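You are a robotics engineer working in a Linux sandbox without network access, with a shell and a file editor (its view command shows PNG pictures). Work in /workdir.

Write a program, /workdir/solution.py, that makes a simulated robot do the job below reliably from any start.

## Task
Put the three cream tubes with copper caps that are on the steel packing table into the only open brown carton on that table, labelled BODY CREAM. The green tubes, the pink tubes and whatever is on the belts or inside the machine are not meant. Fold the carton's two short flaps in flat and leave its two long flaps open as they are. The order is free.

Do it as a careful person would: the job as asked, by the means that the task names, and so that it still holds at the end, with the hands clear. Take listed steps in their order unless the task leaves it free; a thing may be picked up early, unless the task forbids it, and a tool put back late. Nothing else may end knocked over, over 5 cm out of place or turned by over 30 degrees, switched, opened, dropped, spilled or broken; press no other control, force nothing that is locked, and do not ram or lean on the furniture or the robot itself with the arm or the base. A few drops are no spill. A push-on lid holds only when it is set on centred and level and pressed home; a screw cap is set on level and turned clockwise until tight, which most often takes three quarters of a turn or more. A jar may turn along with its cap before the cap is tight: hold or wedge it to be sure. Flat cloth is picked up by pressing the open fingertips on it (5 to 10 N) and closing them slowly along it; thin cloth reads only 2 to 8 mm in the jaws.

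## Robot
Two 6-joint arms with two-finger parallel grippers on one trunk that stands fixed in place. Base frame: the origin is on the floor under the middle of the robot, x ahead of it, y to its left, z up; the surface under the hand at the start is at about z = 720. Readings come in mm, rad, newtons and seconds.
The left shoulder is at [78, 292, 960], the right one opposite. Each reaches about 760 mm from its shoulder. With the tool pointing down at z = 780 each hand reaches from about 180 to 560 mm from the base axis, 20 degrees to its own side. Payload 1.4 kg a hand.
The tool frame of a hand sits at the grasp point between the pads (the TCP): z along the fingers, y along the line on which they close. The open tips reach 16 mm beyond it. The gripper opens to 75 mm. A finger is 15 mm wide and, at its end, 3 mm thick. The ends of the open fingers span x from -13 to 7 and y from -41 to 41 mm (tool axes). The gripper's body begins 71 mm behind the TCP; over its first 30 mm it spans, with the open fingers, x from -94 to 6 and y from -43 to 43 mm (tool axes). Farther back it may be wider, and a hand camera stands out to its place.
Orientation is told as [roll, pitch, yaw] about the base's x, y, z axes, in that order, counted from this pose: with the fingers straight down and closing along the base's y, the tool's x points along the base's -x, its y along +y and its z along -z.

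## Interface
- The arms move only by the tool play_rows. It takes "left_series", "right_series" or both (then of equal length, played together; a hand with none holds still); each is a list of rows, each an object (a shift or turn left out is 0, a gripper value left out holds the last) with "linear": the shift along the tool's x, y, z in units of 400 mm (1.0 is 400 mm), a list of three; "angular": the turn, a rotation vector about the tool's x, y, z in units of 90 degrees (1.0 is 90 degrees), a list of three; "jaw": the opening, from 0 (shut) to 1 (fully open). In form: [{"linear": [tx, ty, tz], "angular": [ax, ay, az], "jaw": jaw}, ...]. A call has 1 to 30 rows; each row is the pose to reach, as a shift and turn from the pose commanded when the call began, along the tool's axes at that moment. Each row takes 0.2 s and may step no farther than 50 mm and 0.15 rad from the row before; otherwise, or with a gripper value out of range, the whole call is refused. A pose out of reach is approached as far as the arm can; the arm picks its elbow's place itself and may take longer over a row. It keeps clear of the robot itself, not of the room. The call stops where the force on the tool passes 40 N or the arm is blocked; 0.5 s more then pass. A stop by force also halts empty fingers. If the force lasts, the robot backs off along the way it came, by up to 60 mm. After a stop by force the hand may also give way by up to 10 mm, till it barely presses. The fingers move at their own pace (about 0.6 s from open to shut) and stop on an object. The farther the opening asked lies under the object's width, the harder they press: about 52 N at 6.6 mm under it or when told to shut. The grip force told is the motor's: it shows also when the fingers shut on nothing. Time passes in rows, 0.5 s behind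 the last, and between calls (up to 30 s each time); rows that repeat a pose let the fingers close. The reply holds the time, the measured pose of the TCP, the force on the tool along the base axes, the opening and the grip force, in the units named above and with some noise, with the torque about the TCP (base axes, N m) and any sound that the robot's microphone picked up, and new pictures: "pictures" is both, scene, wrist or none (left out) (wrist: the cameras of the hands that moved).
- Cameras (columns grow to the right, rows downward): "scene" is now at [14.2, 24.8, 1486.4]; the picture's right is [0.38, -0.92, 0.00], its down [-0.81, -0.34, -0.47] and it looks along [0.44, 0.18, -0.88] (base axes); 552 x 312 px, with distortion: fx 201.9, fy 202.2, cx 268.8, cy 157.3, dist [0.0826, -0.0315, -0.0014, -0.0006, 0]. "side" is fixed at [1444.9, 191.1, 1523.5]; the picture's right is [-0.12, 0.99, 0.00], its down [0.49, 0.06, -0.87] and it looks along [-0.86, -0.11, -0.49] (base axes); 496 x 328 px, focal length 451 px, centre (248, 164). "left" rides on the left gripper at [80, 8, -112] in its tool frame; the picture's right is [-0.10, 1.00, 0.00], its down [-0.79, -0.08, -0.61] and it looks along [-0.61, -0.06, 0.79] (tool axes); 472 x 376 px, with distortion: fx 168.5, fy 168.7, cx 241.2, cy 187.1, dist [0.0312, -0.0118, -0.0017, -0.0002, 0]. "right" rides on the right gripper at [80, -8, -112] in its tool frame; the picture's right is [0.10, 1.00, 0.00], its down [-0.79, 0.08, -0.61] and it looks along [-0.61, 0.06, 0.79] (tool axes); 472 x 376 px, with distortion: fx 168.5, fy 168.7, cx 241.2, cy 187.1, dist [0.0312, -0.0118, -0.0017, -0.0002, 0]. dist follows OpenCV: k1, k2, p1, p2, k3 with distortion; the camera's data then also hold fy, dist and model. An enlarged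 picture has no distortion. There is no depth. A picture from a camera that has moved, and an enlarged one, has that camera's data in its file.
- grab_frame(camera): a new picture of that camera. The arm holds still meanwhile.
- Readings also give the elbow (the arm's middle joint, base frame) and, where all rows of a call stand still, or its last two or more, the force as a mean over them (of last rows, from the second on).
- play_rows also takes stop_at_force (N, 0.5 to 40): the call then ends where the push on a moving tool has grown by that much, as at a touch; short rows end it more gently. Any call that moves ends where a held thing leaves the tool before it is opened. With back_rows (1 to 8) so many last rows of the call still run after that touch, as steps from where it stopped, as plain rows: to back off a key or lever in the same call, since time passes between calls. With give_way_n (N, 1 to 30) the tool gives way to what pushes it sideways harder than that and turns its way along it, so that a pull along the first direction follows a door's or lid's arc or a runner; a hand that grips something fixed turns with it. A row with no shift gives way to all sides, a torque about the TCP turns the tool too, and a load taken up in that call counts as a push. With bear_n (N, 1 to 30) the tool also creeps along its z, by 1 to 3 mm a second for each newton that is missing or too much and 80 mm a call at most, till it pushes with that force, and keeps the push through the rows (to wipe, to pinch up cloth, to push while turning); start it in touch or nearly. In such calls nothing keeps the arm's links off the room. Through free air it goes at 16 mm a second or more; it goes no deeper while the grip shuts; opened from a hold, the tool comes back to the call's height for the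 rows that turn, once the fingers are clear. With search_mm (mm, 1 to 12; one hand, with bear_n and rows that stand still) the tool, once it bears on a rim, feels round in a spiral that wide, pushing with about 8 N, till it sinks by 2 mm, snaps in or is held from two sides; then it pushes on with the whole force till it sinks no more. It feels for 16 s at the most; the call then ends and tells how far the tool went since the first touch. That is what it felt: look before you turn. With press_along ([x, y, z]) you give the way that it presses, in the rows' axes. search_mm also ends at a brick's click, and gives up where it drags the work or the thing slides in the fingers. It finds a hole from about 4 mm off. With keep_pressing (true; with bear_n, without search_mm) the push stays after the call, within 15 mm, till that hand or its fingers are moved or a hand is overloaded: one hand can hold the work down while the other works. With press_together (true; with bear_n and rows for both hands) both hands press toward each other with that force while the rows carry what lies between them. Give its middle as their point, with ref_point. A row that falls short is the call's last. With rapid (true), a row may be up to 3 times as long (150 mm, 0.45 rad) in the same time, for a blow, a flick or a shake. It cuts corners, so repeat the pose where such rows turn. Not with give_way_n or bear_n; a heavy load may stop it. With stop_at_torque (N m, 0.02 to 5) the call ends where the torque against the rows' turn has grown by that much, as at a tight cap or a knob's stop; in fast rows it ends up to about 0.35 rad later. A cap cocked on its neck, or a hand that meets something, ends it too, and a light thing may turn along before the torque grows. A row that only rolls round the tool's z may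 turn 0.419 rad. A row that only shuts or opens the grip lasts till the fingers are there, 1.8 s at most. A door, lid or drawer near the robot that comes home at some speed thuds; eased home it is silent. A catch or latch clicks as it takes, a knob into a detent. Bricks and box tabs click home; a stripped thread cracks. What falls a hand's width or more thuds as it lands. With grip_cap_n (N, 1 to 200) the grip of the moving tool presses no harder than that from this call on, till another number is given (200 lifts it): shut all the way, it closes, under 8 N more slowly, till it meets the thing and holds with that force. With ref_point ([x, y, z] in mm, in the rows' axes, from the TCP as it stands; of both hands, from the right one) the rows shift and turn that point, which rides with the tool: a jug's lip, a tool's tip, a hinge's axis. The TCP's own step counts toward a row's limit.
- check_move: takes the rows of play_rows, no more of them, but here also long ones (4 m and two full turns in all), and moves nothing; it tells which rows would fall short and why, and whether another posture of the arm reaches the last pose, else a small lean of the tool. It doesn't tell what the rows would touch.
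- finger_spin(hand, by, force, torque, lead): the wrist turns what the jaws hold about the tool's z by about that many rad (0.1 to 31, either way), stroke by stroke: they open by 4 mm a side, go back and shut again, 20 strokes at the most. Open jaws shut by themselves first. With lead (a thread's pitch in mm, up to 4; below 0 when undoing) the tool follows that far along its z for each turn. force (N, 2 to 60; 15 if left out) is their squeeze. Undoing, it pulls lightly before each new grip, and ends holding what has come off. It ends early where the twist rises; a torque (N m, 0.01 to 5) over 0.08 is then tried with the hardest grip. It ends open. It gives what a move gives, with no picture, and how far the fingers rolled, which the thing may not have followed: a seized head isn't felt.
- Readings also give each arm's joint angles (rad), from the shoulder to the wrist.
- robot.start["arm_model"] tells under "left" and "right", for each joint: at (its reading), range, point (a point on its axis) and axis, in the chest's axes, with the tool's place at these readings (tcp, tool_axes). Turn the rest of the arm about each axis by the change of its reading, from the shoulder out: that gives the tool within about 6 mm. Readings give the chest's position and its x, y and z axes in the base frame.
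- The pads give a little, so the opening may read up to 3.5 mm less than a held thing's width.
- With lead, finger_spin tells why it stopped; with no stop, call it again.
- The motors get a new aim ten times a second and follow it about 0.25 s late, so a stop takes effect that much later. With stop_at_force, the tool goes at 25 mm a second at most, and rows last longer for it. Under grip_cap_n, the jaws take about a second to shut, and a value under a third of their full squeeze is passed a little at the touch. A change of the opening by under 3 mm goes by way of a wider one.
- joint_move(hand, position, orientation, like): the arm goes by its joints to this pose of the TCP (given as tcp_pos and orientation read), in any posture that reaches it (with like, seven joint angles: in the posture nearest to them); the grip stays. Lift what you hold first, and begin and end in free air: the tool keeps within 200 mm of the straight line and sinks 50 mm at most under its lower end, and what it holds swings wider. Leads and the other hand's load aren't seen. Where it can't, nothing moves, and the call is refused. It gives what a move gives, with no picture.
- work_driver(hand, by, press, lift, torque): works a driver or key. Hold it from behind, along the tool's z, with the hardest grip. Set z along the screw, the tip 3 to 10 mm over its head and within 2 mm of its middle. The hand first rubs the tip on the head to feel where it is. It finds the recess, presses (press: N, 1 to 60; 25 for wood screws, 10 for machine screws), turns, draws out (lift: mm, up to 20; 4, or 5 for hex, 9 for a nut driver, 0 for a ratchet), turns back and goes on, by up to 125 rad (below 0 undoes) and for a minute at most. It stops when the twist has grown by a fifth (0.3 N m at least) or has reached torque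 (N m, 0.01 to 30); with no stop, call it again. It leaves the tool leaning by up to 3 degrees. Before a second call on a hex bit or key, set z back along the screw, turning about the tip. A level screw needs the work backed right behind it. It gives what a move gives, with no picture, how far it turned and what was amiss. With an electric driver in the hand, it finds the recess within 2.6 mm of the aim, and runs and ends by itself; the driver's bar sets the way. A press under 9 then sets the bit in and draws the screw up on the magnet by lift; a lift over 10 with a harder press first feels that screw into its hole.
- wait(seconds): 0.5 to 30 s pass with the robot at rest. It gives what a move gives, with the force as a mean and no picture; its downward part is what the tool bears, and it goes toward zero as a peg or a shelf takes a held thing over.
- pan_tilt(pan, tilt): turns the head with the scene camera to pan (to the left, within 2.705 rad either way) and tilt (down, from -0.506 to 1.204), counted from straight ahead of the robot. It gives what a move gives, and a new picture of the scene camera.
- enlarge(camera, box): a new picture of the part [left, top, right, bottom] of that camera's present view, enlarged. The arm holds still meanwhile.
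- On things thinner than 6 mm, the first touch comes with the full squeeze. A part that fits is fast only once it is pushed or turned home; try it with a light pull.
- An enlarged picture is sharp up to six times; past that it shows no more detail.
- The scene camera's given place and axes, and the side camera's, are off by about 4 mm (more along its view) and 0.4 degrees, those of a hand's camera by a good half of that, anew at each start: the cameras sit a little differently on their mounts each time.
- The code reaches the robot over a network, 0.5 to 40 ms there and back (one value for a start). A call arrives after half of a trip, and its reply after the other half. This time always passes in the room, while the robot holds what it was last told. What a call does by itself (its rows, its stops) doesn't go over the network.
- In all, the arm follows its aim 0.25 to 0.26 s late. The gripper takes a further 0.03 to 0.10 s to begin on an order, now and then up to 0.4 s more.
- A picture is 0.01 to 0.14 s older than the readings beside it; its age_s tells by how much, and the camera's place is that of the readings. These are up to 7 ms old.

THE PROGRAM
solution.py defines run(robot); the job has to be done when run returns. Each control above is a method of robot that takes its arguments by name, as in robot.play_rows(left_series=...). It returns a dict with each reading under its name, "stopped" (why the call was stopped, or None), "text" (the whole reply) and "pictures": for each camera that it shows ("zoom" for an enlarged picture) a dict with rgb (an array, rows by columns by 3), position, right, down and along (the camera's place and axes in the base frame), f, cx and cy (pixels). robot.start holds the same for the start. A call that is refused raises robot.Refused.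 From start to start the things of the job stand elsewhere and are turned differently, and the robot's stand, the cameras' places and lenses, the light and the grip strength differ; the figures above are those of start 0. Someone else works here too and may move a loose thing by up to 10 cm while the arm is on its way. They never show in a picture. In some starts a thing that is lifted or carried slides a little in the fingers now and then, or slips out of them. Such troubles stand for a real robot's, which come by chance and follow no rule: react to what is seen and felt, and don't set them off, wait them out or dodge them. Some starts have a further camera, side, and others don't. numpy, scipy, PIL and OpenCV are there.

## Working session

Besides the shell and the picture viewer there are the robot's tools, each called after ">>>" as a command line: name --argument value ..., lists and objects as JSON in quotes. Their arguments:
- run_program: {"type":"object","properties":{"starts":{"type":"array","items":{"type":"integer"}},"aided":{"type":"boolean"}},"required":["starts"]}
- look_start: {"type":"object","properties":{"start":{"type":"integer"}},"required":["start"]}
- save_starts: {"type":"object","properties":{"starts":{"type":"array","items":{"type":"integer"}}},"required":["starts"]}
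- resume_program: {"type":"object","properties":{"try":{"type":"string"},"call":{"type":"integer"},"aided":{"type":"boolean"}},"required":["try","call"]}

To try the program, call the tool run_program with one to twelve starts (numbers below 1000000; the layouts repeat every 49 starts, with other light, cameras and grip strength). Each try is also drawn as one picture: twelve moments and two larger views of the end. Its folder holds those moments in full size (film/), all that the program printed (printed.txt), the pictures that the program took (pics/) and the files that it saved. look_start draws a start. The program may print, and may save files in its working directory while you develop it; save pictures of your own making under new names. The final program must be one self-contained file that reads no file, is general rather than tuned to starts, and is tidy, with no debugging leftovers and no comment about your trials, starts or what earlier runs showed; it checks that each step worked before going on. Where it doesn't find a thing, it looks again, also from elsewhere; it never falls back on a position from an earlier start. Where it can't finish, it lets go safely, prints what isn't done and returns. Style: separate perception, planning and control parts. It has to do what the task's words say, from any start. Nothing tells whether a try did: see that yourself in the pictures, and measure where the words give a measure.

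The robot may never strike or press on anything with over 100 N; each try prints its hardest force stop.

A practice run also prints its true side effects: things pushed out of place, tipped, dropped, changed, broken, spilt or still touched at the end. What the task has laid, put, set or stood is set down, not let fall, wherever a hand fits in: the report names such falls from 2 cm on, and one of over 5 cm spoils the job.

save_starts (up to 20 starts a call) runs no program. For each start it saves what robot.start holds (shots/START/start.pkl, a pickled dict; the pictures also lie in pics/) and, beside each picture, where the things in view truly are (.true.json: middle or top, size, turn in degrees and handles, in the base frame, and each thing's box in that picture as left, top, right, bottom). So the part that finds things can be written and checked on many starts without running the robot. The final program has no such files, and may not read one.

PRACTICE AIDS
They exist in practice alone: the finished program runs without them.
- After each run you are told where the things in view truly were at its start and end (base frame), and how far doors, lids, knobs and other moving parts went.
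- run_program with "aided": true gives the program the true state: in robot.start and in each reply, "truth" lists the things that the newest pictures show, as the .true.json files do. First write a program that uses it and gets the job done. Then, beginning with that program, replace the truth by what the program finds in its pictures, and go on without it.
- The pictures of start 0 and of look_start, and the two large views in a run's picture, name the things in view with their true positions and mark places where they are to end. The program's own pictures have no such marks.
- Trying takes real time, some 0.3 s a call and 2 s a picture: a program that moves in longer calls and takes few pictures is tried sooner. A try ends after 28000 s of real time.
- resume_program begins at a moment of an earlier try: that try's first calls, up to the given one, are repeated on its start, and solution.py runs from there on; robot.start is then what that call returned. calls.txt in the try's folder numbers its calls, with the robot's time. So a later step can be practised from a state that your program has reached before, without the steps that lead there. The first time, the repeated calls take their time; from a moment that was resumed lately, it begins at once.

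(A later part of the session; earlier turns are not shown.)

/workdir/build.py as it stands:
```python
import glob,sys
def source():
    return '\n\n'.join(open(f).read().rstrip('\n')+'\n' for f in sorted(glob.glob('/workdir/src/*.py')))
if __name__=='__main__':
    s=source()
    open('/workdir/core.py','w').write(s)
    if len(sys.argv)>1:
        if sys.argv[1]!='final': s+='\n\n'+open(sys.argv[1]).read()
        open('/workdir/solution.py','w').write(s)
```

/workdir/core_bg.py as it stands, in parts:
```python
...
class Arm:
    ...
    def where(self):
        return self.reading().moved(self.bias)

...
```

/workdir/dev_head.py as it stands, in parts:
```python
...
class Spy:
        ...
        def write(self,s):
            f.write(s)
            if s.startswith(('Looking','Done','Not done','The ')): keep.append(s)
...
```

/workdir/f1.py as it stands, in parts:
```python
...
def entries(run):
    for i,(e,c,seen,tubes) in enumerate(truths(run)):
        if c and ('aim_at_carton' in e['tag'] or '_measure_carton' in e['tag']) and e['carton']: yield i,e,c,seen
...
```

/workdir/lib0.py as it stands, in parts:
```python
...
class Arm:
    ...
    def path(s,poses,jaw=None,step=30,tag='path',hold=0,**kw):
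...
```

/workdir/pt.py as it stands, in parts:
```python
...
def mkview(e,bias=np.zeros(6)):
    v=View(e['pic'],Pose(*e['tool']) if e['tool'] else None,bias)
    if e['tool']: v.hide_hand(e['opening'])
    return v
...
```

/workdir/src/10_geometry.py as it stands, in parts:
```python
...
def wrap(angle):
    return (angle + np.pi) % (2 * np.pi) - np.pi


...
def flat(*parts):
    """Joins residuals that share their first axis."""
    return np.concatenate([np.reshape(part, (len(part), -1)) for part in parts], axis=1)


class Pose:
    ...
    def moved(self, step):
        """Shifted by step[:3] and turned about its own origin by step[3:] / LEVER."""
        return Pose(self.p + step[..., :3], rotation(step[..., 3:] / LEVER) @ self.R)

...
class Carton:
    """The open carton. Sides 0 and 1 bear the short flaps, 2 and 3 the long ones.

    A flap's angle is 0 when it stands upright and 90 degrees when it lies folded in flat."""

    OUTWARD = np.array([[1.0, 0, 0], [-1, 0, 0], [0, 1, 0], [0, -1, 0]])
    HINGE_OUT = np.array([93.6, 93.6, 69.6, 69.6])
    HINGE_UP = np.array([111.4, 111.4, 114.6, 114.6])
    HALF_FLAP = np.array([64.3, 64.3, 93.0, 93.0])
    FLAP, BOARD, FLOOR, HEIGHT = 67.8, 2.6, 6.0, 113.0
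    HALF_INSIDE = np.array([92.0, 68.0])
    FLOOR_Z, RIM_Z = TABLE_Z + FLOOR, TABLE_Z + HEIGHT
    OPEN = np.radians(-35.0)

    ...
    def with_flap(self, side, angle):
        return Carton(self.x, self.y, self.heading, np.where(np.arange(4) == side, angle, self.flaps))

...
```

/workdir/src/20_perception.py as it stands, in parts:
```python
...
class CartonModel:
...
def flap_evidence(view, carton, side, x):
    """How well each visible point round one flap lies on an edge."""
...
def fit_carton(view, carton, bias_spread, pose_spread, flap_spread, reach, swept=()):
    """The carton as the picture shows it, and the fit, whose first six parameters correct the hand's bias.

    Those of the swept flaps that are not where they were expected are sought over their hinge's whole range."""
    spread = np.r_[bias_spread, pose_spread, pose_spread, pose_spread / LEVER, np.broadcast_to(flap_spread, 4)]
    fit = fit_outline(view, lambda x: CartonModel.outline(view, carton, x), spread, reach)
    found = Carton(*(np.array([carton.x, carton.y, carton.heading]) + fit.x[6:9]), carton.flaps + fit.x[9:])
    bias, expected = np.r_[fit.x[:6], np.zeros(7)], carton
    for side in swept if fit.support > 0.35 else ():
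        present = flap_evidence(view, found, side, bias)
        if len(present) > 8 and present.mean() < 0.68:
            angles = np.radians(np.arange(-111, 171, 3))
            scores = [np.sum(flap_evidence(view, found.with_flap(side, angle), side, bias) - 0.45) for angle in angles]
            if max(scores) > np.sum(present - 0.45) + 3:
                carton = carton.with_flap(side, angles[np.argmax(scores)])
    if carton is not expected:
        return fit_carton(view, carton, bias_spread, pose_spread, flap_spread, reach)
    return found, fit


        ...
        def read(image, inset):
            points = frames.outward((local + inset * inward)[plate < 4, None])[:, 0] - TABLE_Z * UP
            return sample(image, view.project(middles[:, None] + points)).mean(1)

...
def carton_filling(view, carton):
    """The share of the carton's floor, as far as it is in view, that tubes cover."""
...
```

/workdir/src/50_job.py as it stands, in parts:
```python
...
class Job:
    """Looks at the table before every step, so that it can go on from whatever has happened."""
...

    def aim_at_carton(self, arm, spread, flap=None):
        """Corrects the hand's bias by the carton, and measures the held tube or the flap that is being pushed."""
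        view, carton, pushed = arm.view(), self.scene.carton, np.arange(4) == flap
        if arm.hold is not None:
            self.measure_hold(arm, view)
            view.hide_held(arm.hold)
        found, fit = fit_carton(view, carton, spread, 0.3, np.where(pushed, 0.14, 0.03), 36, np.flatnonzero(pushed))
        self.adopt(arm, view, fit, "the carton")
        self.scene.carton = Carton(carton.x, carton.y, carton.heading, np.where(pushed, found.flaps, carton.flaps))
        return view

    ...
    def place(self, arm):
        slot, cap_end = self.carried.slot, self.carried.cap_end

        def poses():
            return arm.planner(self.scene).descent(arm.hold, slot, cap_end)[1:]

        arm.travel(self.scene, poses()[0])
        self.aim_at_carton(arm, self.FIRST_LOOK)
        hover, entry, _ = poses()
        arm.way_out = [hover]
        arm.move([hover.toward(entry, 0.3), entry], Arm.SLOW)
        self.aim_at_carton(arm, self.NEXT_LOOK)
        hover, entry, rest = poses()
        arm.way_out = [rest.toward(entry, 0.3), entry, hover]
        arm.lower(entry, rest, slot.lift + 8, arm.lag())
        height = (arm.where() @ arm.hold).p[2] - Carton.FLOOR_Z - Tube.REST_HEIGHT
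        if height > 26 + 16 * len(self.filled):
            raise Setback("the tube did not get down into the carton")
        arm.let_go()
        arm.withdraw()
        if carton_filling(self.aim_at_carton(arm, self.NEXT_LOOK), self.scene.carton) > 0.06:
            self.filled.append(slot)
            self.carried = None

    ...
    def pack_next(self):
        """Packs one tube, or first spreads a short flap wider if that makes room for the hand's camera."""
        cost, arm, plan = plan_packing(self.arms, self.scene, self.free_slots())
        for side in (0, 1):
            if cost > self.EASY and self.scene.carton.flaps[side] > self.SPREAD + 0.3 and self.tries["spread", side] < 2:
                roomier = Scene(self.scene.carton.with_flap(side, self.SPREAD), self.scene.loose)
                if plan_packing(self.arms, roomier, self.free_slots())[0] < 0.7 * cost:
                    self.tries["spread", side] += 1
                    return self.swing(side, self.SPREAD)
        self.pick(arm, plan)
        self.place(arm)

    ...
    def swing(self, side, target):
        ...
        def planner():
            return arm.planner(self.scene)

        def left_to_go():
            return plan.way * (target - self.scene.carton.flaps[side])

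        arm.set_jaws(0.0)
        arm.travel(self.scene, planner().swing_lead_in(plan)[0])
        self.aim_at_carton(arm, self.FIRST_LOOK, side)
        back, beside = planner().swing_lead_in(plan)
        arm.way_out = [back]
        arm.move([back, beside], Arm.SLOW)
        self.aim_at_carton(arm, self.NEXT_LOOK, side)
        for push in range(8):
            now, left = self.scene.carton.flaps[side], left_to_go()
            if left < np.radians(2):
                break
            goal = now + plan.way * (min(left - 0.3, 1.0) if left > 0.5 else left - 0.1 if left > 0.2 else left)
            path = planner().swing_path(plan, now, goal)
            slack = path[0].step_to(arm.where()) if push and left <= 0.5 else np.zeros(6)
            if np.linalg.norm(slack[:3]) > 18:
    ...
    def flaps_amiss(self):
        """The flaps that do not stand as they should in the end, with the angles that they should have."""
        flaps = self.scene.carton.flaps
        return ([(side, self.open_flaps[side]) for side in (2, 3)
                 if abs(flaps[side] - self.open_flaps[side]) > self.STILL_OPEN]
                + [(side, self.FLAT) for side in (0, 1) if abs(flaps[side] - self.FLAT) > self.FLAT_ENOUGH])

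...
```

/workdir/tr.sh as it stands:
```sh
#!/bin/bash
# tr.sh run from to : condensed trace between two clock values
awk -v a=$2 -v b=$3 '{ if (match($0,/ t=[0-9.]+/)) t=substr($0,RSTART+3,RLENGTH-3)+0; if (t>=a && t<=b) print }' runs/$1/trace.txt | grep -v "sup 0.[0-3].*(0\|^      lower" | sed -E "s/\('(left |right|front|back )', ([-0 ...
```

```bash
cd /workdir && python3 - <<'E'
p='/workdir/src/20_perception.py'; s=open(p).read()
old=s[s.index("            angles = np.radians(np.arange(-111, 171, 3))"):s.index("    if carton is not expected:")]
new='''            angles = np.radians(np.arange(-111, 121, 3))
            scores = [np.sum(flap_evidence(view, found.with_flap(side, angle), side, bias) - 0.45)
                      - 2.0 * abs(angle - found.flaps[side]) for angle in angles]
            if max(scores) > np.sum(present - 0.45) + 2.5:
                carton = carton.with_flap(side, angles[np.argmax(scores)])
'''
s=s.replace(old,new); open(p,'w').write(s)
p='/workdir/src/50_job.py'; s=open(p).read()
s=s.replace('''    def aim_at_carton(self, arm, spread, flap=None):
        """Corrects the hand's bias by the carton, and measures the held tube or the flap that is being pushed."""
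        view, carton, pushed = arm.view(), self.scene.carton, np.arange(4) == flap
''','''    def aim_at_carton(self, arm, spread, flaps=()):
        """Corrects the hand's bias by the carton, and measures the held tube and the flaps that may have moved."""
        view, carton, loose = arm.view(), self.scene.carton, np.isin(range(4), flaps)
''').replace("np.where(pushed, 0.14, 0.03), 36, np.flatnonzero(pushed))","np.where(loose, 0.14, 0.03), 36, flaps)").replace("np.where(pushed, found.flaps","np.where(loose, found.flaps")
s=s.replace("self.FIRST_LOOK, side)","self.FIRST_LOOK, [side])").replace("self.NEXT_LOOK, side)","self.NEXT_LOOK, [side])")
s=s.replace("carton_filling(self.aim_at_carton(arm, self.NEXT_LOOK), self","carton_filling(self.aim_at_carton(arm, self.NEXT_LOOK, Carton.LONG_SIDES), self")
s=s.replace("for side in (2, 3)","for side in Carton.LONG_SIDES").replace("for side in (0, 1)","for side in Carton.SHORT_SIDES")
open(p,'w').write(s)
p='/workdir/src/10_geometry.py'; s=open(p).read()
s=s.replace('''    """The open carton. Sides 0 and 1 bear the short flaps, 2 and 3 the long ones.

    A flap's angle is 0 when it stands upright and 90 degrees when it lies folded in flat."""

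''','''    """The open carton. A flap's angle is 0 when it stands upright and 90 degrees when it lies folded in flat."""

    SHORT_SIDES, LONG_SIDES = (0, 1), (2, 3)  # by the flaps that they bear
''')
open(p,'w').write(s)
E
python3 build.py; cat > f3.py <<'E'
from f1 import *
for run in sorted(os.path.basename(d) for d in glob.glob('runs/015_*')):
    for i,e,c,seen in entries(run):
        if 'place' in e['tag'] and not e['hold']:
            v=mkview(e,e['bias']); k=Carton(*e['carton'])
            tf=c.flaps if abs(wrap(k.heading-c.heading))<1.5 else c.flaps[[1,0,3,2]]
            f,fit=fit_carton(v,k,Job.NEXT_LOOK,0.3,[.03,.03,.14,.14],36,(2,3))
            print(run,i,'prior',np.degrees(k.flaps[2:]),'found',np.degrees(f.flaps[2:]),'+-',np.degrees(fit.error[11:]),'true',np.degrees(tf[2:]),round(fit.support,2))
E
python3 f3.py; tail -n +37 t7.out
```

```text
015_start0 15 prior [-36.4 -35.9] found [-36.4 -37.4] +- [3.1 2.7] true [-35. -35.] 0.87
015_start0 23 prior [-36.4 -35.7] found [-35.4 -36.7] +- [2.2 2.6] true [-35. -35.] 0.85
015_start0 31 prior [-36.4 -35.8] found [-38.1 -36.9] +- [3.5 2. ] true [-35. -35.] 0.88
015_start12 22 prior [-35.1 -34.4] found [-37.2 -35.7] +- [2.6 2.5] true [-35. -35.] 0.81
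015_start12 30 prior [-34.8 -34.4] found [-37.  -36.5] +- [3.6 2.9] true [-34.9 -34.9] 0.76
015_start12 38 prior [-34.7 -35. ] found [-38.1 -38.2] +- [2.9 4. ] true [-34.9 -34.9] 0.83
015_start26 15 prior [-35.9 -37.1] found [-36.4 -46.3] +- [3.  4.8] true [-35.  -62.3] 0.88
015_start26 23 prior [-36.1 -39.9] found [-36.3 -64.1] +- [3.4 4. ] true [-35.  -62.3] 0.86
015_start26 36 prior [-36.  -43.1] found [-36.5 -48. ] +- [2.8 6.2] true [-35.  -62.2] 0.77
015_start45 15 prior [-38.1 -38.1] found [-37.9 -36.9] +- [4.2 2. ] true [-35. -35.] 0.88
015_start45 23 prior [-38.1 -38.2] found [-36.6 -36.5] +- [2.5 3.1] true [-35. -35.] 0.89
015_start45 31 prior [-38.1 -38.2] found [-39.1 -37. ] +- [4.3 2.1] true [-35. -35.] 0.88
015_start48 23 prior [-36.7 -35.7] found [-35.1 -35.4] +- [2.6 2.1] true [-35. -35.] 0.86
015_start48 35 prior [-36.6 -35.6] found [-37.4 -36.7] +- [2.5 4.4] true [-35. -35.] 0.86
015_start48 43 prior [-36.6 -35.7] found [-39.3 -37.4] +- [3.1 2.2] true [-34.9 -36.2] 0.9
015_start6 15 prior [-36.7 -36.8] found [-37.6 -37. ] +- [3.4 2.2] true [-35. -35.] 0.87
015_start6 23 prior [-36.8 -36.9] found [-37.2 -36. ] +- [2.8 2.1] true [-35. -35.] 0.89
015_start6 31 prior [-36.8 -36.8] found [-36.5 -37.2] +- [2.  4.4] true [-35. -35.] 0.89
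start 24 [560.   2.] 44
  spread 1 279 86
  right total 86 cost 44 flip False lane -34.0 hand [79  0 23  9] knuckle [127 113 131  82] rest [-3. -7. 33.] short 0
  left total 42 cost 18 flip False lane 34.0 hand [ 9  9  8 22] knuckle [119  68 119  37] rest [-1. -7. 21.] short 0
  right total 24 cost 24 flip False lane 0.0 hand [71  7 11 18] knuckle [116 117 115  99] rest [-2. -0. 43.] short 0
start 26 [435.  91.] -102
  spread 1 635 77
  spread 0 77 13
  left total 13 cost 7 flip False lane -34.0 hand [ 9 24 23  9] knuckle [ 40 143   9 123] rest [ 1. -8. 19.] short 0
  right total 6 cost 5 flip False lane 34.0 hand [ 9 41  8 22] knuckle [138  65  52 110] rest [-0. 21. 21.] short 0
  right total 1 cost 1 flip False lane 0.0 hand [12 44 18 13] knuckle [135  80  52 121] rest [ 0. -0. 33.] short 0
start 29 [485. 126.] 60
  spread 0 196 131
  spread 1 131 65
  right total 65 cost 44 flip False lane 34.0 hand [78  1  1 24] knuckle [117 113 122  85] rest [-3. 14. 35.] short 0
  left total 21 cost 8 flip False lane -34.0 hand [35  9 22  9] knuckle [113  51 126  12] rest [  1. -17.  21.] short 0
  right total 13 cost 13 flip False lane 0.0 hand [78  1 16 16] knuckle [126 121 131  91] rest [-2.  0. 45.] short 0
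```

```bash
cd /workdir && pkill -f t7bg; python3 build.py dev_log.py
```

```text
(no output)
```

>>> run_program --starts '[49,94,75,62,65,78]' --aided true

```text
start 49: the program ran to its end; ended at 315 s after 143 calls; force stops 0; side effects: none; picture: runs/018_start49/film.png
truly, at the start (base frame, mm): body cream tube middle [430.0, 354.0, 730.0], turned 0.0 degrees; cardboard carton middle [506.0, 96.0, 777.0], turned 175.0 degrees; body cream tube middle [370.0, -207.0, 730.0], turned 0.0 degrees; body cream tube middle [510.0, -206.0, 730.0], turned 0.0 degrees; left carton flap middle [618.0, 87.0, 859.0], turned to -35.0 degrees (shut 90.0, open 0.0); right carton flap middle [394.0, 105.0, 859.0], turned to -35.0 degrees (shut 90.0, open 0.0); back carton flap middle [499.0, 7.0, 862.0], turned to -35.0 degrees (shut 90.0, open 0.0); tube cap middle [338.0, 677.0, 740.0], turned 178.0 degrees; tube cap middle [370.0, -286.0, 740.0], turned 0.0 degrees; tube cap middle [430.0, 275.0, 740.0], turned 0.0 degrees; foot balm tube middle [340.0, 756.0, 730.0], turned 178.0 degrees; front carton flap middle [513.0, 184.0, 862.0], turned to -35.0 degrees (shut 90.0, open 0.0); tube cap middle [510.0, -285.0, 740.0], turned 0.0 degrees; foot balm tube middle [410.0, 754.0, 730.0], turned -6.0 degrees; tube cap middle [538.0, 679.0, 755.0], turned 90.0 degrees
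truly, at the end (base frame, mm): body cream tube middle [514.0, 53.0, 736.0], turned -93.0 degrees; cardboard carton middle [506.0, 96.0, 777.0], turned 176.0 degrees; body cream tube middle [520.0, 94.0, 755.0], turned -87.0 degrees; body cream tube middle [509.0, 107.0, 736.0], turned -91.0 degrees; left carton flap middle [566.0, 91.0, 831.0], turned to 91.0 degrees (shut 90.0, open 0.0); right carton flap middle [446.0, 101.0, 833.0], turned to 88.0 degrees (shut 90.0, open 0.0); lot card middle [335.0, -610.0, 721.0], turned -90.0 degrees; tube cap middle [338.0, 677.0, 740.0], turned 178.0 degrees; rubber stamp middle [470.0, -580.0, 759.0], turned -85.0 degrees; foot balm tube middle [340.0, 756.0, 730.0], turned 178.0 degrees; ink pad middle [460.0, -695.0, 728.0], turned -90.0 degrees; foot balm tube middle [410.0, 754.0, 730.0], turned -6.0 degrees
truly, parts that move: left carton flap turns from 90 (shut) to 0 (open) degrees: -35 at the start, -35 to 91 on the way, 91 at the end; right carton flap turns from 90 (shut) to 0 (open) degrees: -35 at the start, -83.6 to 88.2 on the way, 88 at the end; back carton flap turns from 90 (shut) to 0 (open) degrees: -35 at the start, -35 to -34.6 on the way, -34.6 at the end; front carton flap turns from 90 (shut) to 0 (open) degrees: -35 at the start, -35 to -34.9 on the way, -34.9 at the end; carton belt button slides from 0 (shut) to 4 (open) mm: -0 at the start, -0 to -0 on the way, -0 at the end; tray belt button slides from 0 (shut) to 4 (open) mm: -0 at the start, -0 to -0 on the way, -0 at the end; belt speed switch turns from -40 (shut) to 40 (open) degrees: -40 at the start, -40 to -40 on the way, -40 at the end; tube belt button slides from 0 (shut) to 4 (open) mm: -0 at the start, -0 to -0 on the way, -0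 at the end
Done: three tubes packed and both short flaps folded in.

start 94: the program ran to its end; ended at 313 s after 144 calls; force stops 0; side effects: none; picture: runs/018_start94/film.png
truly, at the start (base frame, mm): body cream tube middle [480.0, 404.0, 730.0], turned 0.0 degrees; cardboard carton middle [475.0, 86.0, 777.0], turned -179.0 degrees; body cream tube middle [420.0, -157.0, 730.0], turned 0.0 degrees; body cream tube middle [560.0, -156.0, 730.0], turned 0.0 degrees; left carton flap middle [588.0, 88.0, 859.0], turned to -35.0 degrees (shut 90.0, open 0.0); right carton flap middle [362.0, 83.0, 859.0], turned to -35.0 degrees (shut 90.0, open 0.0); front carton flap middle [473.0, 175.0, 862.0], turned to -35.0 degrees (shut 90.0, open 0.0); back carton flap middle [477.0, -3.0, 862.0], turned to -35.0 degrees (shut 90.0, open 0.0); tube cap middle [480.0, 325.0, 740.0], turned 0.0 degrees; tube cap middle [420.0, -236.0, 740.0], turned 0.0 degrees; tube cap middle [560.0, -235.0, 740.0], turned 0.0 degrees
truly, at the end (base frame, mm): body cream tube middle [490.0, 41.0, 739.0], turned -87.0 degrees; cardboard carton middle [477.0, 85.0, 777.0], turned -178.0 degrees; body cream tube middle [490.0, 80.0, 760.0], turned -80.0 degrees; body cream tube middle [482.0, 91.0, 736.0], turned -90.0 degrees; left carton flap middle [537.0, 87.0, 832.0], turned to 88.5 degrees (shut 90.0, open 0.0); right carton flap middle [417.0, 84.0, 832.0], turned to 89.1 degrees (shut 90.0, open 0.0); lot card middle [385.0, -560.0, 721.0], turned -90.0 degrees; tube cap middle [388.0, 727.0, 740.0], turned 178.0 degrees; rubber stamp middle [520.0, -530.0, 759.0], turned -85.0 degrees; ink pad middle [510.0, -645.0, 728.0], turned -90.0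 degrees; foot balm tube middle [390.0, 806.0, 730.0], turned 178.0 degrees
truly, parts that move: left carton flap turns from 90 (shut) to 0 (open) degrees: -35 at the start, -35 to 88.6 on the way, 88.5 at the end; right carton flap turns from 90 (shut) to 0 (open) degrees: -35 at the start, -96.2 to 89.1 on the way, 89.1 at the end; front carton flap turns from 90 (shut) to 0 (open) degrees: -35 at the start, -35 to -34.9 on the way, -34.9 at the end; back carton flap turns from 90 (shut) to 0 (open) degrees: -35 at the start, -35 to -34.9 on the way, -34.9 at the end; carton belt button slides from 0 (shut) to 4 (open) mm: -0 at the start, -0 to -0 on the way, -0 at the end; tray belt button slides from 0 (shut) to 4 (open) mm: -0 at the start, -0 to -0 on the way, -0 at the end; belt speed switch turns from -40 (shut) to 40 (open) degrees: -40 at the start, -40 to -40 on the way, -40 at the end; tube belt button slides from 0 (shut) to 4 (open) mm: -0 at the start, -0 to -0 on the way, -0 at the end
Done: three tubes packed and both short flaps folded in.

start 75: the program ran to its end; ended at 398 s after 168 calls; force stops 0; side effects: none; picture: runs/018_start75/film.png
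truly, at the start (base frame, mm): body cream tube middle [480.0, 304.0, 730.0], turned 0.0 degrees; cardboard carton middle [435.0, 91.0, 777.0], turned -102.0 degrees; body cream tube middle [420.0, -257.0, 730.0], turned 0.0 degrees; body cream tube middle [560.0, -256.0, 730.0], turned 0.0 degrees; left carton flap middle [459.0, 201.0, 859.0], turned to -35.0 degrees (shut 90.0, open 0.0); right carton flap middle [411.0, -19.0, 859.0], turned to -35.0 degrees (shut 90.0, open 0.0); front carton flap middle [348.0, 110.0, 862.0], turned to -35.0 degrees (shut 90.0, open 0.0); back carton flap middle [522.0, 72.0, 862.0], turned to -35.0 degrees (shut 90.0, open 0.0); tube cap middle [388.0, 627.0, 740.0], turned 178.0 degrees; foot balm tube middle [390.0, 706.0, 730.0], turned 178.0 degrees; tube cap middle [420.0, -336.0, 740.0], turned 0.0 degrees; foot balm tube middle [460.0, 704.0, 730.0], turned -6.0 degrees; tube cap middle [480.0, 225.0, 740.0], turned 0.0 degrees
truly, at the end (base frame, mm): body cream tube middle [418.0, 86.0, 736.0], turned 169.0 degrees; cardboard carton middle [439.0, 91.0, 777.0], turned -104.0 degrees; body cream tube middle [439.0, 100.0, 760.0], turned -15.0 degrees; body cream tube middle [472.0, 88.0, 736.0], turned -12.0 degrees; left carton flap middle [454.0, 149.0, 833.0], turned to 87.6 degrees (shut 90.0, open 0.0); right carton flap middle [425.0, 32.0, 832.0], turned to 88.8 degrees (shut 90.0, open 0.0); tube cap middle [388.0, 627.0, 740.0], turned 178.0 degrees; lot card middle [385.0, -660.0, 721.0], turned -90.0 degrees; foot balm tube middle [390.0, 706.0, 730.0], turned 178.0 degrees; rubber stamp middle [520.0, -630.0, 759.0], turned -85.0 degrees; foot balm tube middle [460.0, 704.0, 730.0], turned -6.0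 degrees
truly, parts that move: left carton flap turns from 90 (shut) to 0 (open) degrees: -35 at the start, -81.9 to 87.8 on the way, 87.6 at the end; right carton flap turns from 90 (shut) to 0 (open) degrees: -35 at the start, -81 to 88.8 on the way, 88.8 at the end; front carton flap turns from 90 (shut) to 0 (open) degrees: -35 at the start, -35 to -34.9 on the way, -34.9 at the end; back carton flap turns from 90 (shut) to 0 (open) degrees: -35 at the start, -35 to -34.9 on the way, -34.9 at the end; carton belt button slides from 0 (shut) to 4 (open) mm: -0 at the start, -0 to -0 on the way, -0 at the end; tray belt button slides from 0 (shut) to 4 (open) mm: -0 at the start, -0 to -0 on the way, -0 at the end; belt speed switch turns from -40 (shut) to 40 (open) degrees: -40 at the start, -40 to -40 on the way, -40 at the end; tube belt button slides from 0 (shut) to 4 (open) mm: -0 at the start, -0 to -0 on the way, -0 at the end
Done: three tubes packed and both short flaps folded in.

start 62: the program ran to its end; ended at 416 s after 192 calls; force stops 0; side effects: none; picture: runs/018_start62/film.png
truly, at the start (base frame, mm): body cream tube middle [430.0, 404.0, 730.0], turned 0.0 degrees; cardboard carton middle [401.0, 175.0, 777.0], turned 85.0 degrees; body cream tube middle [370.0, -156.0, 730.0], turned 0.0 degrees; body cream tube middle [510.0, -156.0, 730.0], turned 0.0 degrees; left carton flap middle [392.0, 63.0, 859.0], turned to -35.0 degrees (shut 90.0, open 0.0); right carton flap middle [410.0, 287.0, 859.0], turned to -35.0 degrees (shut 90.0, open 0.0); tube cap middle [370.0, -236.0, 740.0], turned 0.0 degrees; back carton flap middle [313.0, 182.0, 862.0], turned to -35.0 degrees (shut 90.0, open 0.0); tube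 cap middle [510.0, -235.0, 740.0], turned 0.0 degrees; front carton flap middle [489.0, 168.0, 862.0], turned to -35.0 degrees (shut 90.0, open 0.0); rubber stamp middle [470.0, -530.0, 759.0], turned -85.0 degrees; carton belt button middle [630.0, -445.0, 791.0], slid to -0.0 (shut 0.0, open 4.0); lot card middle [335.0, -560.0, 721.0], turned -90.0 degrees; tube cap middle [430.0, 325.0, 740.0], turned 0.0 degrees; tray belt button middle [630.0, -505.0, 791.0], slid to -0.0 (shut 0.0, open 4.0); tube belt button middle [630.0, -565.0, 791.0], slid to -0.0 (shut 0.0, open 4.0)
truly, at the end (base frame, mm): body cream tube middle [399.0, 184.0, 778.0], turned -6.0 degrees; cardboard carton middle [400.0, 176.0, 777.0], turned 85.0 degrees; body cream tube middle [406.0, 177.0, 757.0], turned 156.0 degrees; body cream tube middle [413.0, 177.0, 736.0], turned -3.0 degrees; left carton flap middle [396.0, 116.0, 833.0], turned to 87.3 degrees (shut 90.0, open 0.0); right carton flap middle [405.0, 236.0, 832.0], turned to 89.3 degrees (shut 90.0, open 0.0); lot card middle [335.0, -560.0, 721.0], turned -90.0 degrees; tube cap middle [337.0, 727.0, 740.0], turned 178.0 degrees; rubber stamp middle [470.0, -530.0, 759.0], turned -85.0 degrees; back carton flap middle [312.0, 184.0, 862.0], turned to -34.9 degrees (shut 90.0, open 0.0); ink pad middle [460.0, -645.0, 728.0], turned -90.0 degrees; foot balm tube middle [340.0, 806.0, 730.0], turned 178.0 degrees
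truly, parts that move: left carton flap turns from 90 (shut) to 0 (open) degrees: -35 at the start, -81.2 to 87.3 on the way, 87.3 at the end; right carton flap turns from 90 (shut) to 0 (open) degrees: -35 at the start, -79.7 to 89.5 on the way, 89.3 at the end; back carton flap turns from 90 (shut) to 0 (open) degrees: -35 at the start, -35 to -34.9 on the way, -34.9 at the end; front carton flap turns from 90 (shut) to 0 (open) degrees: -35 at the start, -35 to -34.9 on the way, -34.9 at the end; carton belt button slides from 0 (shut) to 4 (open) mm: -0 at the start, -0 to -0 on the way, -0 at the end; tray belt button slides from 0 (shut) to 4 (open) mm: -0 at the start, -0 to -0 on the way, -0 at the end; tube belt button slides from 0 (shut) to 4 (open) mm: -0 at the start, -0 to -0 on the way, -0 at the end; belt speed switch turns from -40 (shut) to 40 (open) degrees: -40 at the start, -40 to -40 on the way, -40 at the end
Done: three tubes packed and both short flaps folded in.

start 65: the program ran to its end; ended at 506 s after 226 calls; force stops 0; side effects: none; picture: runs/018_start65/film.png
truly, at the start (base frame, mm): body cream tube middle [430.0, 304.0, 730.0], turned 0.0 degrees; cardboard carton middle [529.0, 83.0, 777.0], turned 88.0 degrees; body cream tube middle [370.0, -257.0, 730.0], turned 0.0 degrees; body cream tube middle [510.0, -256.0, 730.0], turned 0.0 degrees; left carton flap middle [524.0, -30.0, 859.0], turned to -35.0 degrees (shut 90.0, open 0.0); right carton flap middle [534.0, 196.0, 859.0], turned to -35.0 degrees (shut 90.0, open 0.0); back carton flap middle [440.0, 86.0, 862.0], turned to -35.0 degrees (shut 90.0, open 0.0); tube cap middle [338.0, 627.0, 740.0], turned 178.0 degrees; foot balm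 tube middle [340.0, 706.0, 730.0], turned 178.0 degrees; tube cap middle [370.0, -336.0, 740.0], turned 0.0 degrees; foot balm tube middle [410.0, 704.0, 730.0], turned -6.0 degrees; tube cap middle [430.0, 225.0, 740.0], turned 0.0 degrees; front carton flap middle [618.0, 79.0, 862.0], turned to -35.0 degrees (shut 90.0, open 0.0); tube cap middle [538.0, 629.0, 755.0], turned 90.0 degrees
truly, at the end (base frame, mm): body cream tube middle [496.0, 92.0, 736.0], turned 3.0 degrees; cardboard carton middle [529.0, 83.0, 777.0], turned 88.0 degrees; body cream tube middle [550.0, 98.0, 755.0], turned -6.0 degrees; body cream tube middle [558.0, 86.0, 736.0], turned 8.0 degrees; left carton flap middle [527.0, 20.0, 817.0], turned to 116.4 degrees (shut 90.0, open 0.0); right carton flap middle [531.0, 143.0, 830.0], turned to 92.7 degrees (shut 90.0, open 0.0); tube cap middle [338.0, 627.0, 740.0], turned 178.0 degrees; lot card middle [335.0, -660.0, 721.0], turned -90.0 degrees; foot balm tube middle [340.0, 706.0, 730.0], turned 178.0 degrees; rubber stamp middle [470.0, -630.0, 759.0], turned -85.0 degrees; foot balm tube middle [410.0, 704.0, 730.0], turned -6.0 degrees; tube cap middle [418.0, 783.0, 740.0], turned -6.0 degrees; ink pad middle [460.0, -745.0, 728.0], turned -90.0 degrees; tube cap middle [538.0, 629.0, 755.0], turned 90.0 degrees
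truly, parts that move: left carton flap turns from 90 (shut) to 0 (open) degrees: -35 at the start, -91.5 to 116.4 on the way, 116.4 at the end; right carton flap turns from 90 (shut) to 0 (open) degrees: -35 at the start, -35 to 92.9 on the way, 92.7 at the end; back carton flap turns from 90 (shut) to 0 (open) degrees: -35 at the start, -35 to -34.9 on the way, -34.9 at the end; front carton flap turns from 90 (shut) to 0 (open) degrees: -35 at the start, -35 to -34.9 on the way, -34.9 at the end; front folder spindle knob turns from 0 (shut) to 180 (open) degrees: 0 at the start, 0 to 0 on the way, 0 at the end; carton belt button slides from 0 (shut) to 4 (open) mm: -0 at the start, -0 to -0 on the way, -0 at the end; tray belt button slides from 0 (shut) to 4 (open) mm: -0 at the start, -0 to -0 on the way, -0 at the end; belt speed switch turns from -40 (shut) to 40 (open) degrees: -40 at the start, -40 to -40 on the way, -40 at the end
Looking again: the right arm could not reach a pose
Not done: a short flap stands at 116 instead of 90 degrees

start 78: the program ran to its end; ended at 393 s after 175 calls; force stops 0; side effects: none; picture: runs/018_start78/film.png
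truly, at the start (base frame, mm): body cream tube middle [430.0, 354.0, 730.0], turned 0.0 degrees; cardboard carton middle [485.0, 126.0, 777.0], turned 60.0 degrees; body cream tube middle [370.0, -207.0, 730.0], turned 0.0 degrees; body cream tube middle [510.0, -206.0, 730.0], turned 0.0 degrees; left carton flap middle [429.0, 28.0, 859.0], turned to -35.0 degrees (shut 90.0, open 0.0); right carton flap middle [541.0, 224.0, 859.0], turned to -35.0 degrees (shut 90.0, open 0.0); back carton flap middle [408.0, 170.0, 862.0], turned to -35.0 degrees (shut 90.0, open 0.0); tube cap middle [338.0, 677.0, 740.0], turned 178.0 degrees; tube cap middle [370.0, -286.0, 740.0], turned 0.0 degrees; front carton flap middle [562.0, 82.0, 862.0], turned to -35.0 degrees (shut 90.0, open 0.0); foot balm tube middle [340.0, 756.0, 730.0], turned 178.0 degrees; tube cap middle [430.0, 275.0, 740.0], turned 0.0 degrees; tube cap middle [510.0, -285.0, 740.0], turned 0.0 degrees; foot balm tube middle [410.0, 754.0, 730.0], turned -6.0 degrees
truly, at the end (base frame, mm): body cream tube middle [481.0, 129.0, 759.0], turned 149.0 degrees; cardboard carton middle [485.0, 126.0, 777.0], turned 60.0 degrees; body cream tube middle [480.0, 134.0, 736.0], turned -28.0 degrees; body cream tube middle [489.0, 138.0, 780.0], turned -26.0 degrees; left carton flap middle [455.0, 74.0, 831.0], turned to 91.6 degrees (shut 90.0, open 0.0); right carton flap middle [515.0, 178.0, 830.0], turned to 93.1 degrees (shut 90.0, open 0.0); lot card middle [335.0, -610.0, 721.0], turned -90.0 degrees; tube cap middle [338.0, 677.0, 740.0], turned 178.0 degrees; rubber stamp middle [470.0, -580.0, 759.0], turned -85.0 degrees; foot balm tube middle [340.0, 756.0, 730.0], turned 178.0 degrees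; ink pad middle [460.0, -695.0, 728.0], turned -90.0 degrees; foot balm tube middle [410.0, 754.0, 730.0], turned -6.0 degrees; back carton flap middle [408.0, 170.0, 862.0], turned to -34.9 degrees (shut 90.0, open 0.0)
truly, parts that move: left carton flap turns from 90 (shut) to 0 (open) degrees: -35 at the start, -84.7 to 91.8 on the way, 91.6 at the end; right carton flap turns from 90 (shut) to 0 (open) degrees: -35 at the start, -81.3 to 93.1 on the way, 93.1 at the end; back carton flap turns from 90 (shut) to 0 (open) degrees: -35 at the start, -35 to -34.9 on the way, -34.9 at the end; front carton flap turns from 90 (shut) to 0 (open) degrees: -35 at the start, -53.6 to -35 on the way, -38.7 at the end; front carton flap turns from 90 (shut) to 0 (open) degrees: -35 at the start, -53.6 to -35 on the way, -38.7 at the end; front carton flap turns from 90 (shut) to 0 (open) degrees: -8 at the start, -8 to -8 on the way, -8 at the end; front carton flap turns from 90 (shut) to 0 (open) degrees: -35 at the start, -35 to -35 on the way, -35 at the end; carton belt button slides from 0 (shut) to 4 (open) mm: -0 at the start, -0 to -0 on the way, -0 at the end
Done: three tubes packed and both short flaps folded in.
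```

```bash
cd /workdir; ./tr.sh 018_start65 215 420 175 | grep -v "^ #.* tube" | sed -E 's/\[\[.*//' | head -120
```

```text
 travel right t=222.1 p=[ 361.9 -330. 836. ] lag=[-1.2 4.2 -2.5] o=59.9 
 TRUE [left -91.5, right-34.9] 
 pick right t=224.1 p=[ 366.2 -318.2 780. ] lag=[-2.7 0.5 -3. ] o=59.9 
 TRUE [left -91.5, right-34.9] 
 pick right t=225.9 p=[ 366.5 -312. 743.1] lag=[-3.6 -0.2 -6.6] o=59.9 
 settle_on right t=226.7 p=[ 366.5 -312.7 742.6] lag=[-4.4 -0.1 -9.8] o=59.9 
 pick right t=228.0 p=[ 364.4 -312.4 741.5] lag=[-2.3 -0.4 -8.7] o=40.1 
 withdraw right t=230.0 p=[ 356.7 -323.4 827.4] lag=[ 4.5 -2.1 6. ] o=40.1 
 TRUE [left -91.5, right-34.9] 
 #30 held d=[-1.6 0.9 2.1 -2.2 -1. 2.2] tip [44.3 1. -9. ] sup 0.99/37 
 descent cost 8 rest [ 0.2 12.1 41.5] 
 travel right t=234.6 p=[503.6 20.7 935.2] lag=[3.6 2. 3.6] o=40.1 
 TRUE [left -91.5, right-34.9, back -35, front-35] 
 #31 held d=[-0.4 0. 0.8 -0.3 0.1 -0. ] tip [44.9 1. -8.4] sup 0.91/36 
 #31 carton [524.2 79.8] -92.4 flaps [-87.2 -36.5 -36.9 -37.3] +-[1.7 1.7] bias [-8.4 -3.8 4.5 3.3 1.2 -1.7] sup 0.88/82 
 descent cost 9 rest [ 0.2 13.4 41.6] 
 place right t=237.0 p=[513.9 28.3 867.9] lag=[4.8 2.7 3.4] o=40.1 
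 TRUE [left -91.5, right-34.9, back -35, front-35] 
 #32 held d=[ 0.1 0.5 0.1 -1.1 -0.4 0.5] tip [44.9 1.5 -8.2] sup 0.96/40 
 #32 carton [524.2 79.8] -92.4 flaps [-87.5 -36.5 -37.1 -37.2] +-[1.6 1.7] bias [-10.4 -3.2 3.2 3.5 0.5 -1.8] sup 0.79/62 
 descent cost 11 rest [ 0.2 14.5 41.6] 
 lowered: tube at [541.3 80.7 766.9] 
 let_go right t=245.8 p=[538. 33.4 776.8] lag=[ 2.7 0.8 -6.5] o=51.1 
 withdraw right t=248.3 p=[505.4 21.5 929.6] lag=[ 1.5 -0.2 9.9] o=51.1 
 TRUE [left -91.4, right-34.9, back -35, front-35] 
 #33 carton [524.1 79.8] -92.4 flaps [-87.2 -36.5 -37.5 -38.4] +-[1.7 1.7] bias [-9.9 -2.3 2.8 3. 0.6 -1.2] sup 0.86/91 
 filling 0.62 
 travel right t=254.8 p=[ 190.9 -522.8 1021.1] lag=[-0.8 0.5 1.7] o=51.1 
 TRUE [left -91.4, right-34.9] 
 #35 carton [524.3 79.6] -92.3 flaps [-88.7 -36.8 -37.3 -20.6] +-[2.1 1. ]  sup 0.79/155 
 #35 carton [524.3 79.6] -92.3 flaps [-88.7 -36.8 -37.3 -20.6] +-[2.1 1. ]  sup 0.79/155 (1.2s)
SURVEY carton [524.3 79.6] -92.3 flaps [-88.7 -36.8 -37.3 -20.6] loose [] filled 3 (4.0s)
SWINGPLAN side 3 to -33 left cost 0 
SWINGPLAN side 0 to 90 right cost 17 (2.6s)
SWINGPLAN side 1 to 90 left cost 3 (1.5s)
SWINGPLAN side 3 to -33 left cost 0 
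 swing left t=266.8 p=[ 199.5 520.1 1018.7] lag=[ 0.5 -0.1 1.3] o=0.0 
 travel left t=272.2 p=[453.5 86.1 951. ] lag=[ 2.7 -1.5 -4.5] o=0.0 
 TRUE [left -91.4, right-34.9, back -35, front-35] 
 #36 carton [524.3 79.6] -92.3 flaps [-88.7 -36.7 -37.4 -33.9] +-[1.4 1.7] bias [-4.6 -0.6 0.7 -0.9 -0. 4.3] sup 0.89/113 
 swing left t=274.1 p=[445.1 84.3 903.4] lag=[-1.4 0.2 1.5] o=0.0 
 TRUE [left -91.4, right-34.9, back -35, front-35] 
 #37 carton [524.3 79.6] -92.3 flaps [-88.9 -36.8 -37.4 -34.9] +-[1.3 1.7] bias [-5.5 -0.5 0.5 -0.8 -1. 4.4] sup 0.86/112 
 withdraw left t=275.7 p=[441.7 85.3 944.6] lag=[ 1.3 -0.3 0.4] o=0.0 
 travel left t=281.0 p=[ 196.3 520.6 1017.6] lag=[-1.8 -1.1 2.9] o=0.0 
 TRUE [left -91.4, right-34.9] 
 #39 carton [524.4 79.6] -92.2 flaps [-89.5 -36.8 -37.2 -20.7] +-[2.1 1. ]  sup 0.80/155 
 #39 carton [524.4 79.6] -92.2 flaps [-89.5 -36.8 -37.2 -20.7] +-[2.1 1. ]  sup 0.80/155 
SURVEY carton [524.4 79.6] -92.2 flaps [-89.5 -36.8 -37.2 -20.7] loose [] filled 3 (3.8s)
SWINGPLAN side 3 to -33 left cost 0 
SWINGPLAN side 0 to 90 right cost 17 (3.8s)
SWINGPLAN side 1 to 90 left cost 3 (1.9s)
SWINGPLAN side 3 to -33 left cost 0 
 swing left t=293.2 p=[ 200.7 521.2 1017.5] lag=[-0.7 -1.2 2.5] o=0.0 
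 travel left t=298.5 p=[454.3 85.2 949.2] lag=[ 2. -0.7 -2.7] o=0.0 
 TRUE [left -91.4, right-34.9, back -35, front-35] 
 #40 carton [524.4 79.6] -92.3 flaps [-89.4 -36.8 -37.2 -34.1] +-[1.4 1.7] bias [-4.8 -1.2 0.9 -0.5 -0.5 4.3] sup 0.90/114 
 swing left t=300.4 p=[443.2 85.1 900.2] lag=[ 0.4 -0.6 4.7] o=0.0 
 TRUE [left -91.4, right-34.9, back -35, front-35] 
 #41 carton [524.4 79.6] -92.2 flaps [-89.7 -36.8 -37.2 -34.9] +-[1.2 1.7] bias [-5.7 -0.7 -0.3 -0.1 -1.2 4.5] sup 0.84/113 
 withdraw left t=302.0 p=[441.3 86.7 942.8] lag=[ 1.6 -1.8 2.1] o=0.0 
 travel left t=307.3 p=[ 194.8 518.6 1017.4] lag=[-0.5 0.7 2.3] o=0.0 
 TRUE [left -91.4, right-34.9] 
 #43 carton [524.5 79.5] -92.2 flaps [-89.9 -36.9 -37. -20.7] +-[2. 1.]  sup 0.80/155 
 #43 carton [524.5 79.5] -92.2 flaps [-89.9 -36.9 -37. -20.7] +-[2. 1.]  sup 0.80/155 (1.3s)
SURVEY carton [524.5 79.5] -92.2 flaps [-89.9 -36.9 -37. -20.7] loose [] filled 3 (4.9s)
SWINGPLAN side 3 to -33 left cost 0 
SWINGPLAN side 0 to 90 right cost 17 (5.1s)
SWINGPLAN side 1 to 90 left cost 3 (2.5s)
SWINGPLAN side 3 to -33 left cost 0 
 swing left t=322.5 p=[ 200. 520. 1018.] lag=[0. 0. 2.] o=0.0 
 travel left t=327.9 p=[456.7 85.1 949.6] lag=[-0.5 -0.7 -3.1] o=0.0 
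 TRUE [left -91.4, right-34.9, back -35, front-35] 
 #44 carton [524.5 79.5] -92.2 flaps [-89.7 -36.8 -37. -34.1] +-[1.4 1.7] bias [-4.8 -1.3 0.4 -0.3 -0.5 4.4] sup 0.90/115 
 swing left t=330.1 p=[442.5 84.6 900.4] lag=[ 1.3 -0.2 4.5] o=0.0 
 TRUE [left -91.4, right-34.9, back -35, front-35] 
 #45 carton [524.5 79.5] -92.2 flaps [-89.9 -36.9 -37. -35.2] +-[1.2 1.7] bias [-5. -1.4 -0.5 -0.2 -1.3 4.5] sup 0.85/112 
 withdraw left t=331.6 p=[439.5 86.4 939.5] lag=[ 3.5 -1.5 5.4] o=0.0 
 travel left t=337.0 p=[ 193.9 519.9 1016.1] lag=[ 1.1 -1.3 3.4] o=0.0 
 TRUE [left -91.4, right-34.9] 
 #47 carton [524.4 79.5] -92.2 flaps [-90.1 -36.9 -37. -33.1] +-[2. 1.]  sup 0.80/159 (1.3s)
SURVEY carton [524.4 79.5] -92.2 flaps [-90.1 -36.9 -37. -33.1] loose [] filled 3 (5.4s)
SWINGPLAN side 0 to 90 right cost 17 (4.2s)
SWINGPLAN side 1 to 90 left cost 3 (2.3s)
SWINGPLAN side 1 to 90 left cost 3 (2.5s)
 swing left t=352.3 p=[ 199. 520.4 1017.6] lag=[ 1. -0.4 2.4] o=0.0 
 travel left t=356.4 p=[528. 251.2 921.3] lag=[-2. -2.5 -6.1] o=0.0 
 TRUE [left -91.4, right-34.9, back -35, front-35] 
 #48 carton [524.4 79.5] -92.2 flaps [-90.1 -36.6 -37. -33.4] +-[1.7 1.1] bias [-4.1 -1.6 1.5 0.1 0.8 4.6] sup 0.93/66 
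 swing left t=358.3 p=[530.8 237.8 885.5] lag=[-1.5 -1.2 -8. ] o=0.0 
 TRUE [left -91.4, right-34.9, front-35, back -35] 
 #49 carton [524.4 79.5] -92.2 flaps [-90.1 -36. -37. -33.2] +-[1.7 0.9] bias [-5.4 -1.3 0.6 0.9 0.8 4.7] sup 0.91/64 
 swing left t=361.2 p=[525.8 165.7 893.7] lag=[1. 0.1 3.6] o=0.0 
 TRUE [left -91.4, right22.6, front-34.9, back -34.9, front-8] 
 #50 carton [524.4 79.5] -92.1 flaps [-90.1 21.4 -36.9 -33.9] +-[1.7 0.9] bias [-4.6 -1.9 -0.5 -0.3 0.9 4.9] sup 0.79/95 
 swing left t=363.4 p=[526. 130.6 870.9] lag=[-0.3 -2.2 -6.3] o=0.0 
 TRUE [left -91.3, right65.1, front-34.9, back -34.9, front-8] 
 #51 carton [524.4 79.5] -92.2 flaps [-90.1 65.7 -37.1 -34.1] +-[1.7 1.2] bias [-5.1 -1.6 -0.6 -0.8 -0.4 4.7] sup 0.87/86 
 swing left t=365.3 p=[526.7 123.4 854.3] lag=[-1.5 -0.6 -7.1] o=0.0 
 TRUE [left -91.3, right83.4, front-34.9, back -34.9, front-8] 
 #52 carton [524.4 79.5] -92.2 flaps [-90.1 83.5 -37.1 -33.8] +-[1.7 1.6] bias [-5.1 -1.4 -0.7 -0.9 -0.7 4.7] sup 0.84/80 
 swing left t=366.3 p=[526.7 122.6 850.9] lag=[-1.5 -0.2 -9.1] o=0.0 
 TRUE [left -91.3, right86.7, front-34.9, back -34.9, front-8] 
 #53 carton [524.4 79.5] -92.2 flaps [-90.1 86.7 -37.1 -33.8] +-[1.7 1.6] bias [-5.2 -1.4 -0.6 -0.8 -1.1 4.4] sup 0.85/78 
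 swing left t=367.4 p=[525.8 122.6 846.6] lag=[-0.7 -0.5 -7.2] o=0.0 ['heard: thud']
 TRUE [left -91.3, right92.9, front-34.9, back -34.9, front-8] 
 #54 carton [524.4 79.5] -92.2 flaps [-90.1 92.2 -37.1 -33.7] +-[1.7 1.9] bias [-5.3 -1.1 -0.6 -0.7 -1. 4.4] sup 0.85/75 
 withdraw left t=369.3 p=[525. 125.5 905.5] lag=[ 0.7 -0.5 -1.3] o=0.0 
 travel left t=374.8 p=[ 195.6 518.5 1018.2] lag=[-0.9 0.4 1.2] o=0.0 
 TRUE [left -91.3, right92.9] 
 #56 carton [524.7 80. ] -92.3 flaps [-89.8 93. -36.8 -32.3] +-[2.1 2. ]  sup 0.79/151 
 #56 carton [524.7 80. ] -92.3 flaps [-89.8 93. -36.8 -32.3] +-[2.1 2. ]  sup 0.79/151 
SURVEY carton [524.7 80. ] -92.3 flaps [-89.8 93. -36.8 -32.3] loose [] filled 3 (4.6s)
SWINGPLAN side 0 to 90 right cost 17 (5.7s)
SWINGPLAN side 0 to 90 right cost 17 (4.7s)
 swing right t=391.9 p=[ 200.5 -520.3 1019.4] lag=[-0.5 0.3 0.6] o=0.1 
 travel right t=397.4 p=[ 506.4 -129.5 835.3] lag=[-2.6 5.5 -3.2] o=0.1 
 TRUE [left -91.3, right92.9, back -34.9, front-34.9] 
 #57 carton [524.7 80.1] -92.3 flaps [-91.1 93.6 -36.6 -32.3] +-[1.5 1. ] bias [-8.2 -8.3 6.4 3.4 -2.1 -2.1] sup 0.81/106 (1.0s)
 swing right t=400.4 p=[514.4 -94.7 811.8] lag=[ 0.4 1.4 -4.8] o=0.1 
```

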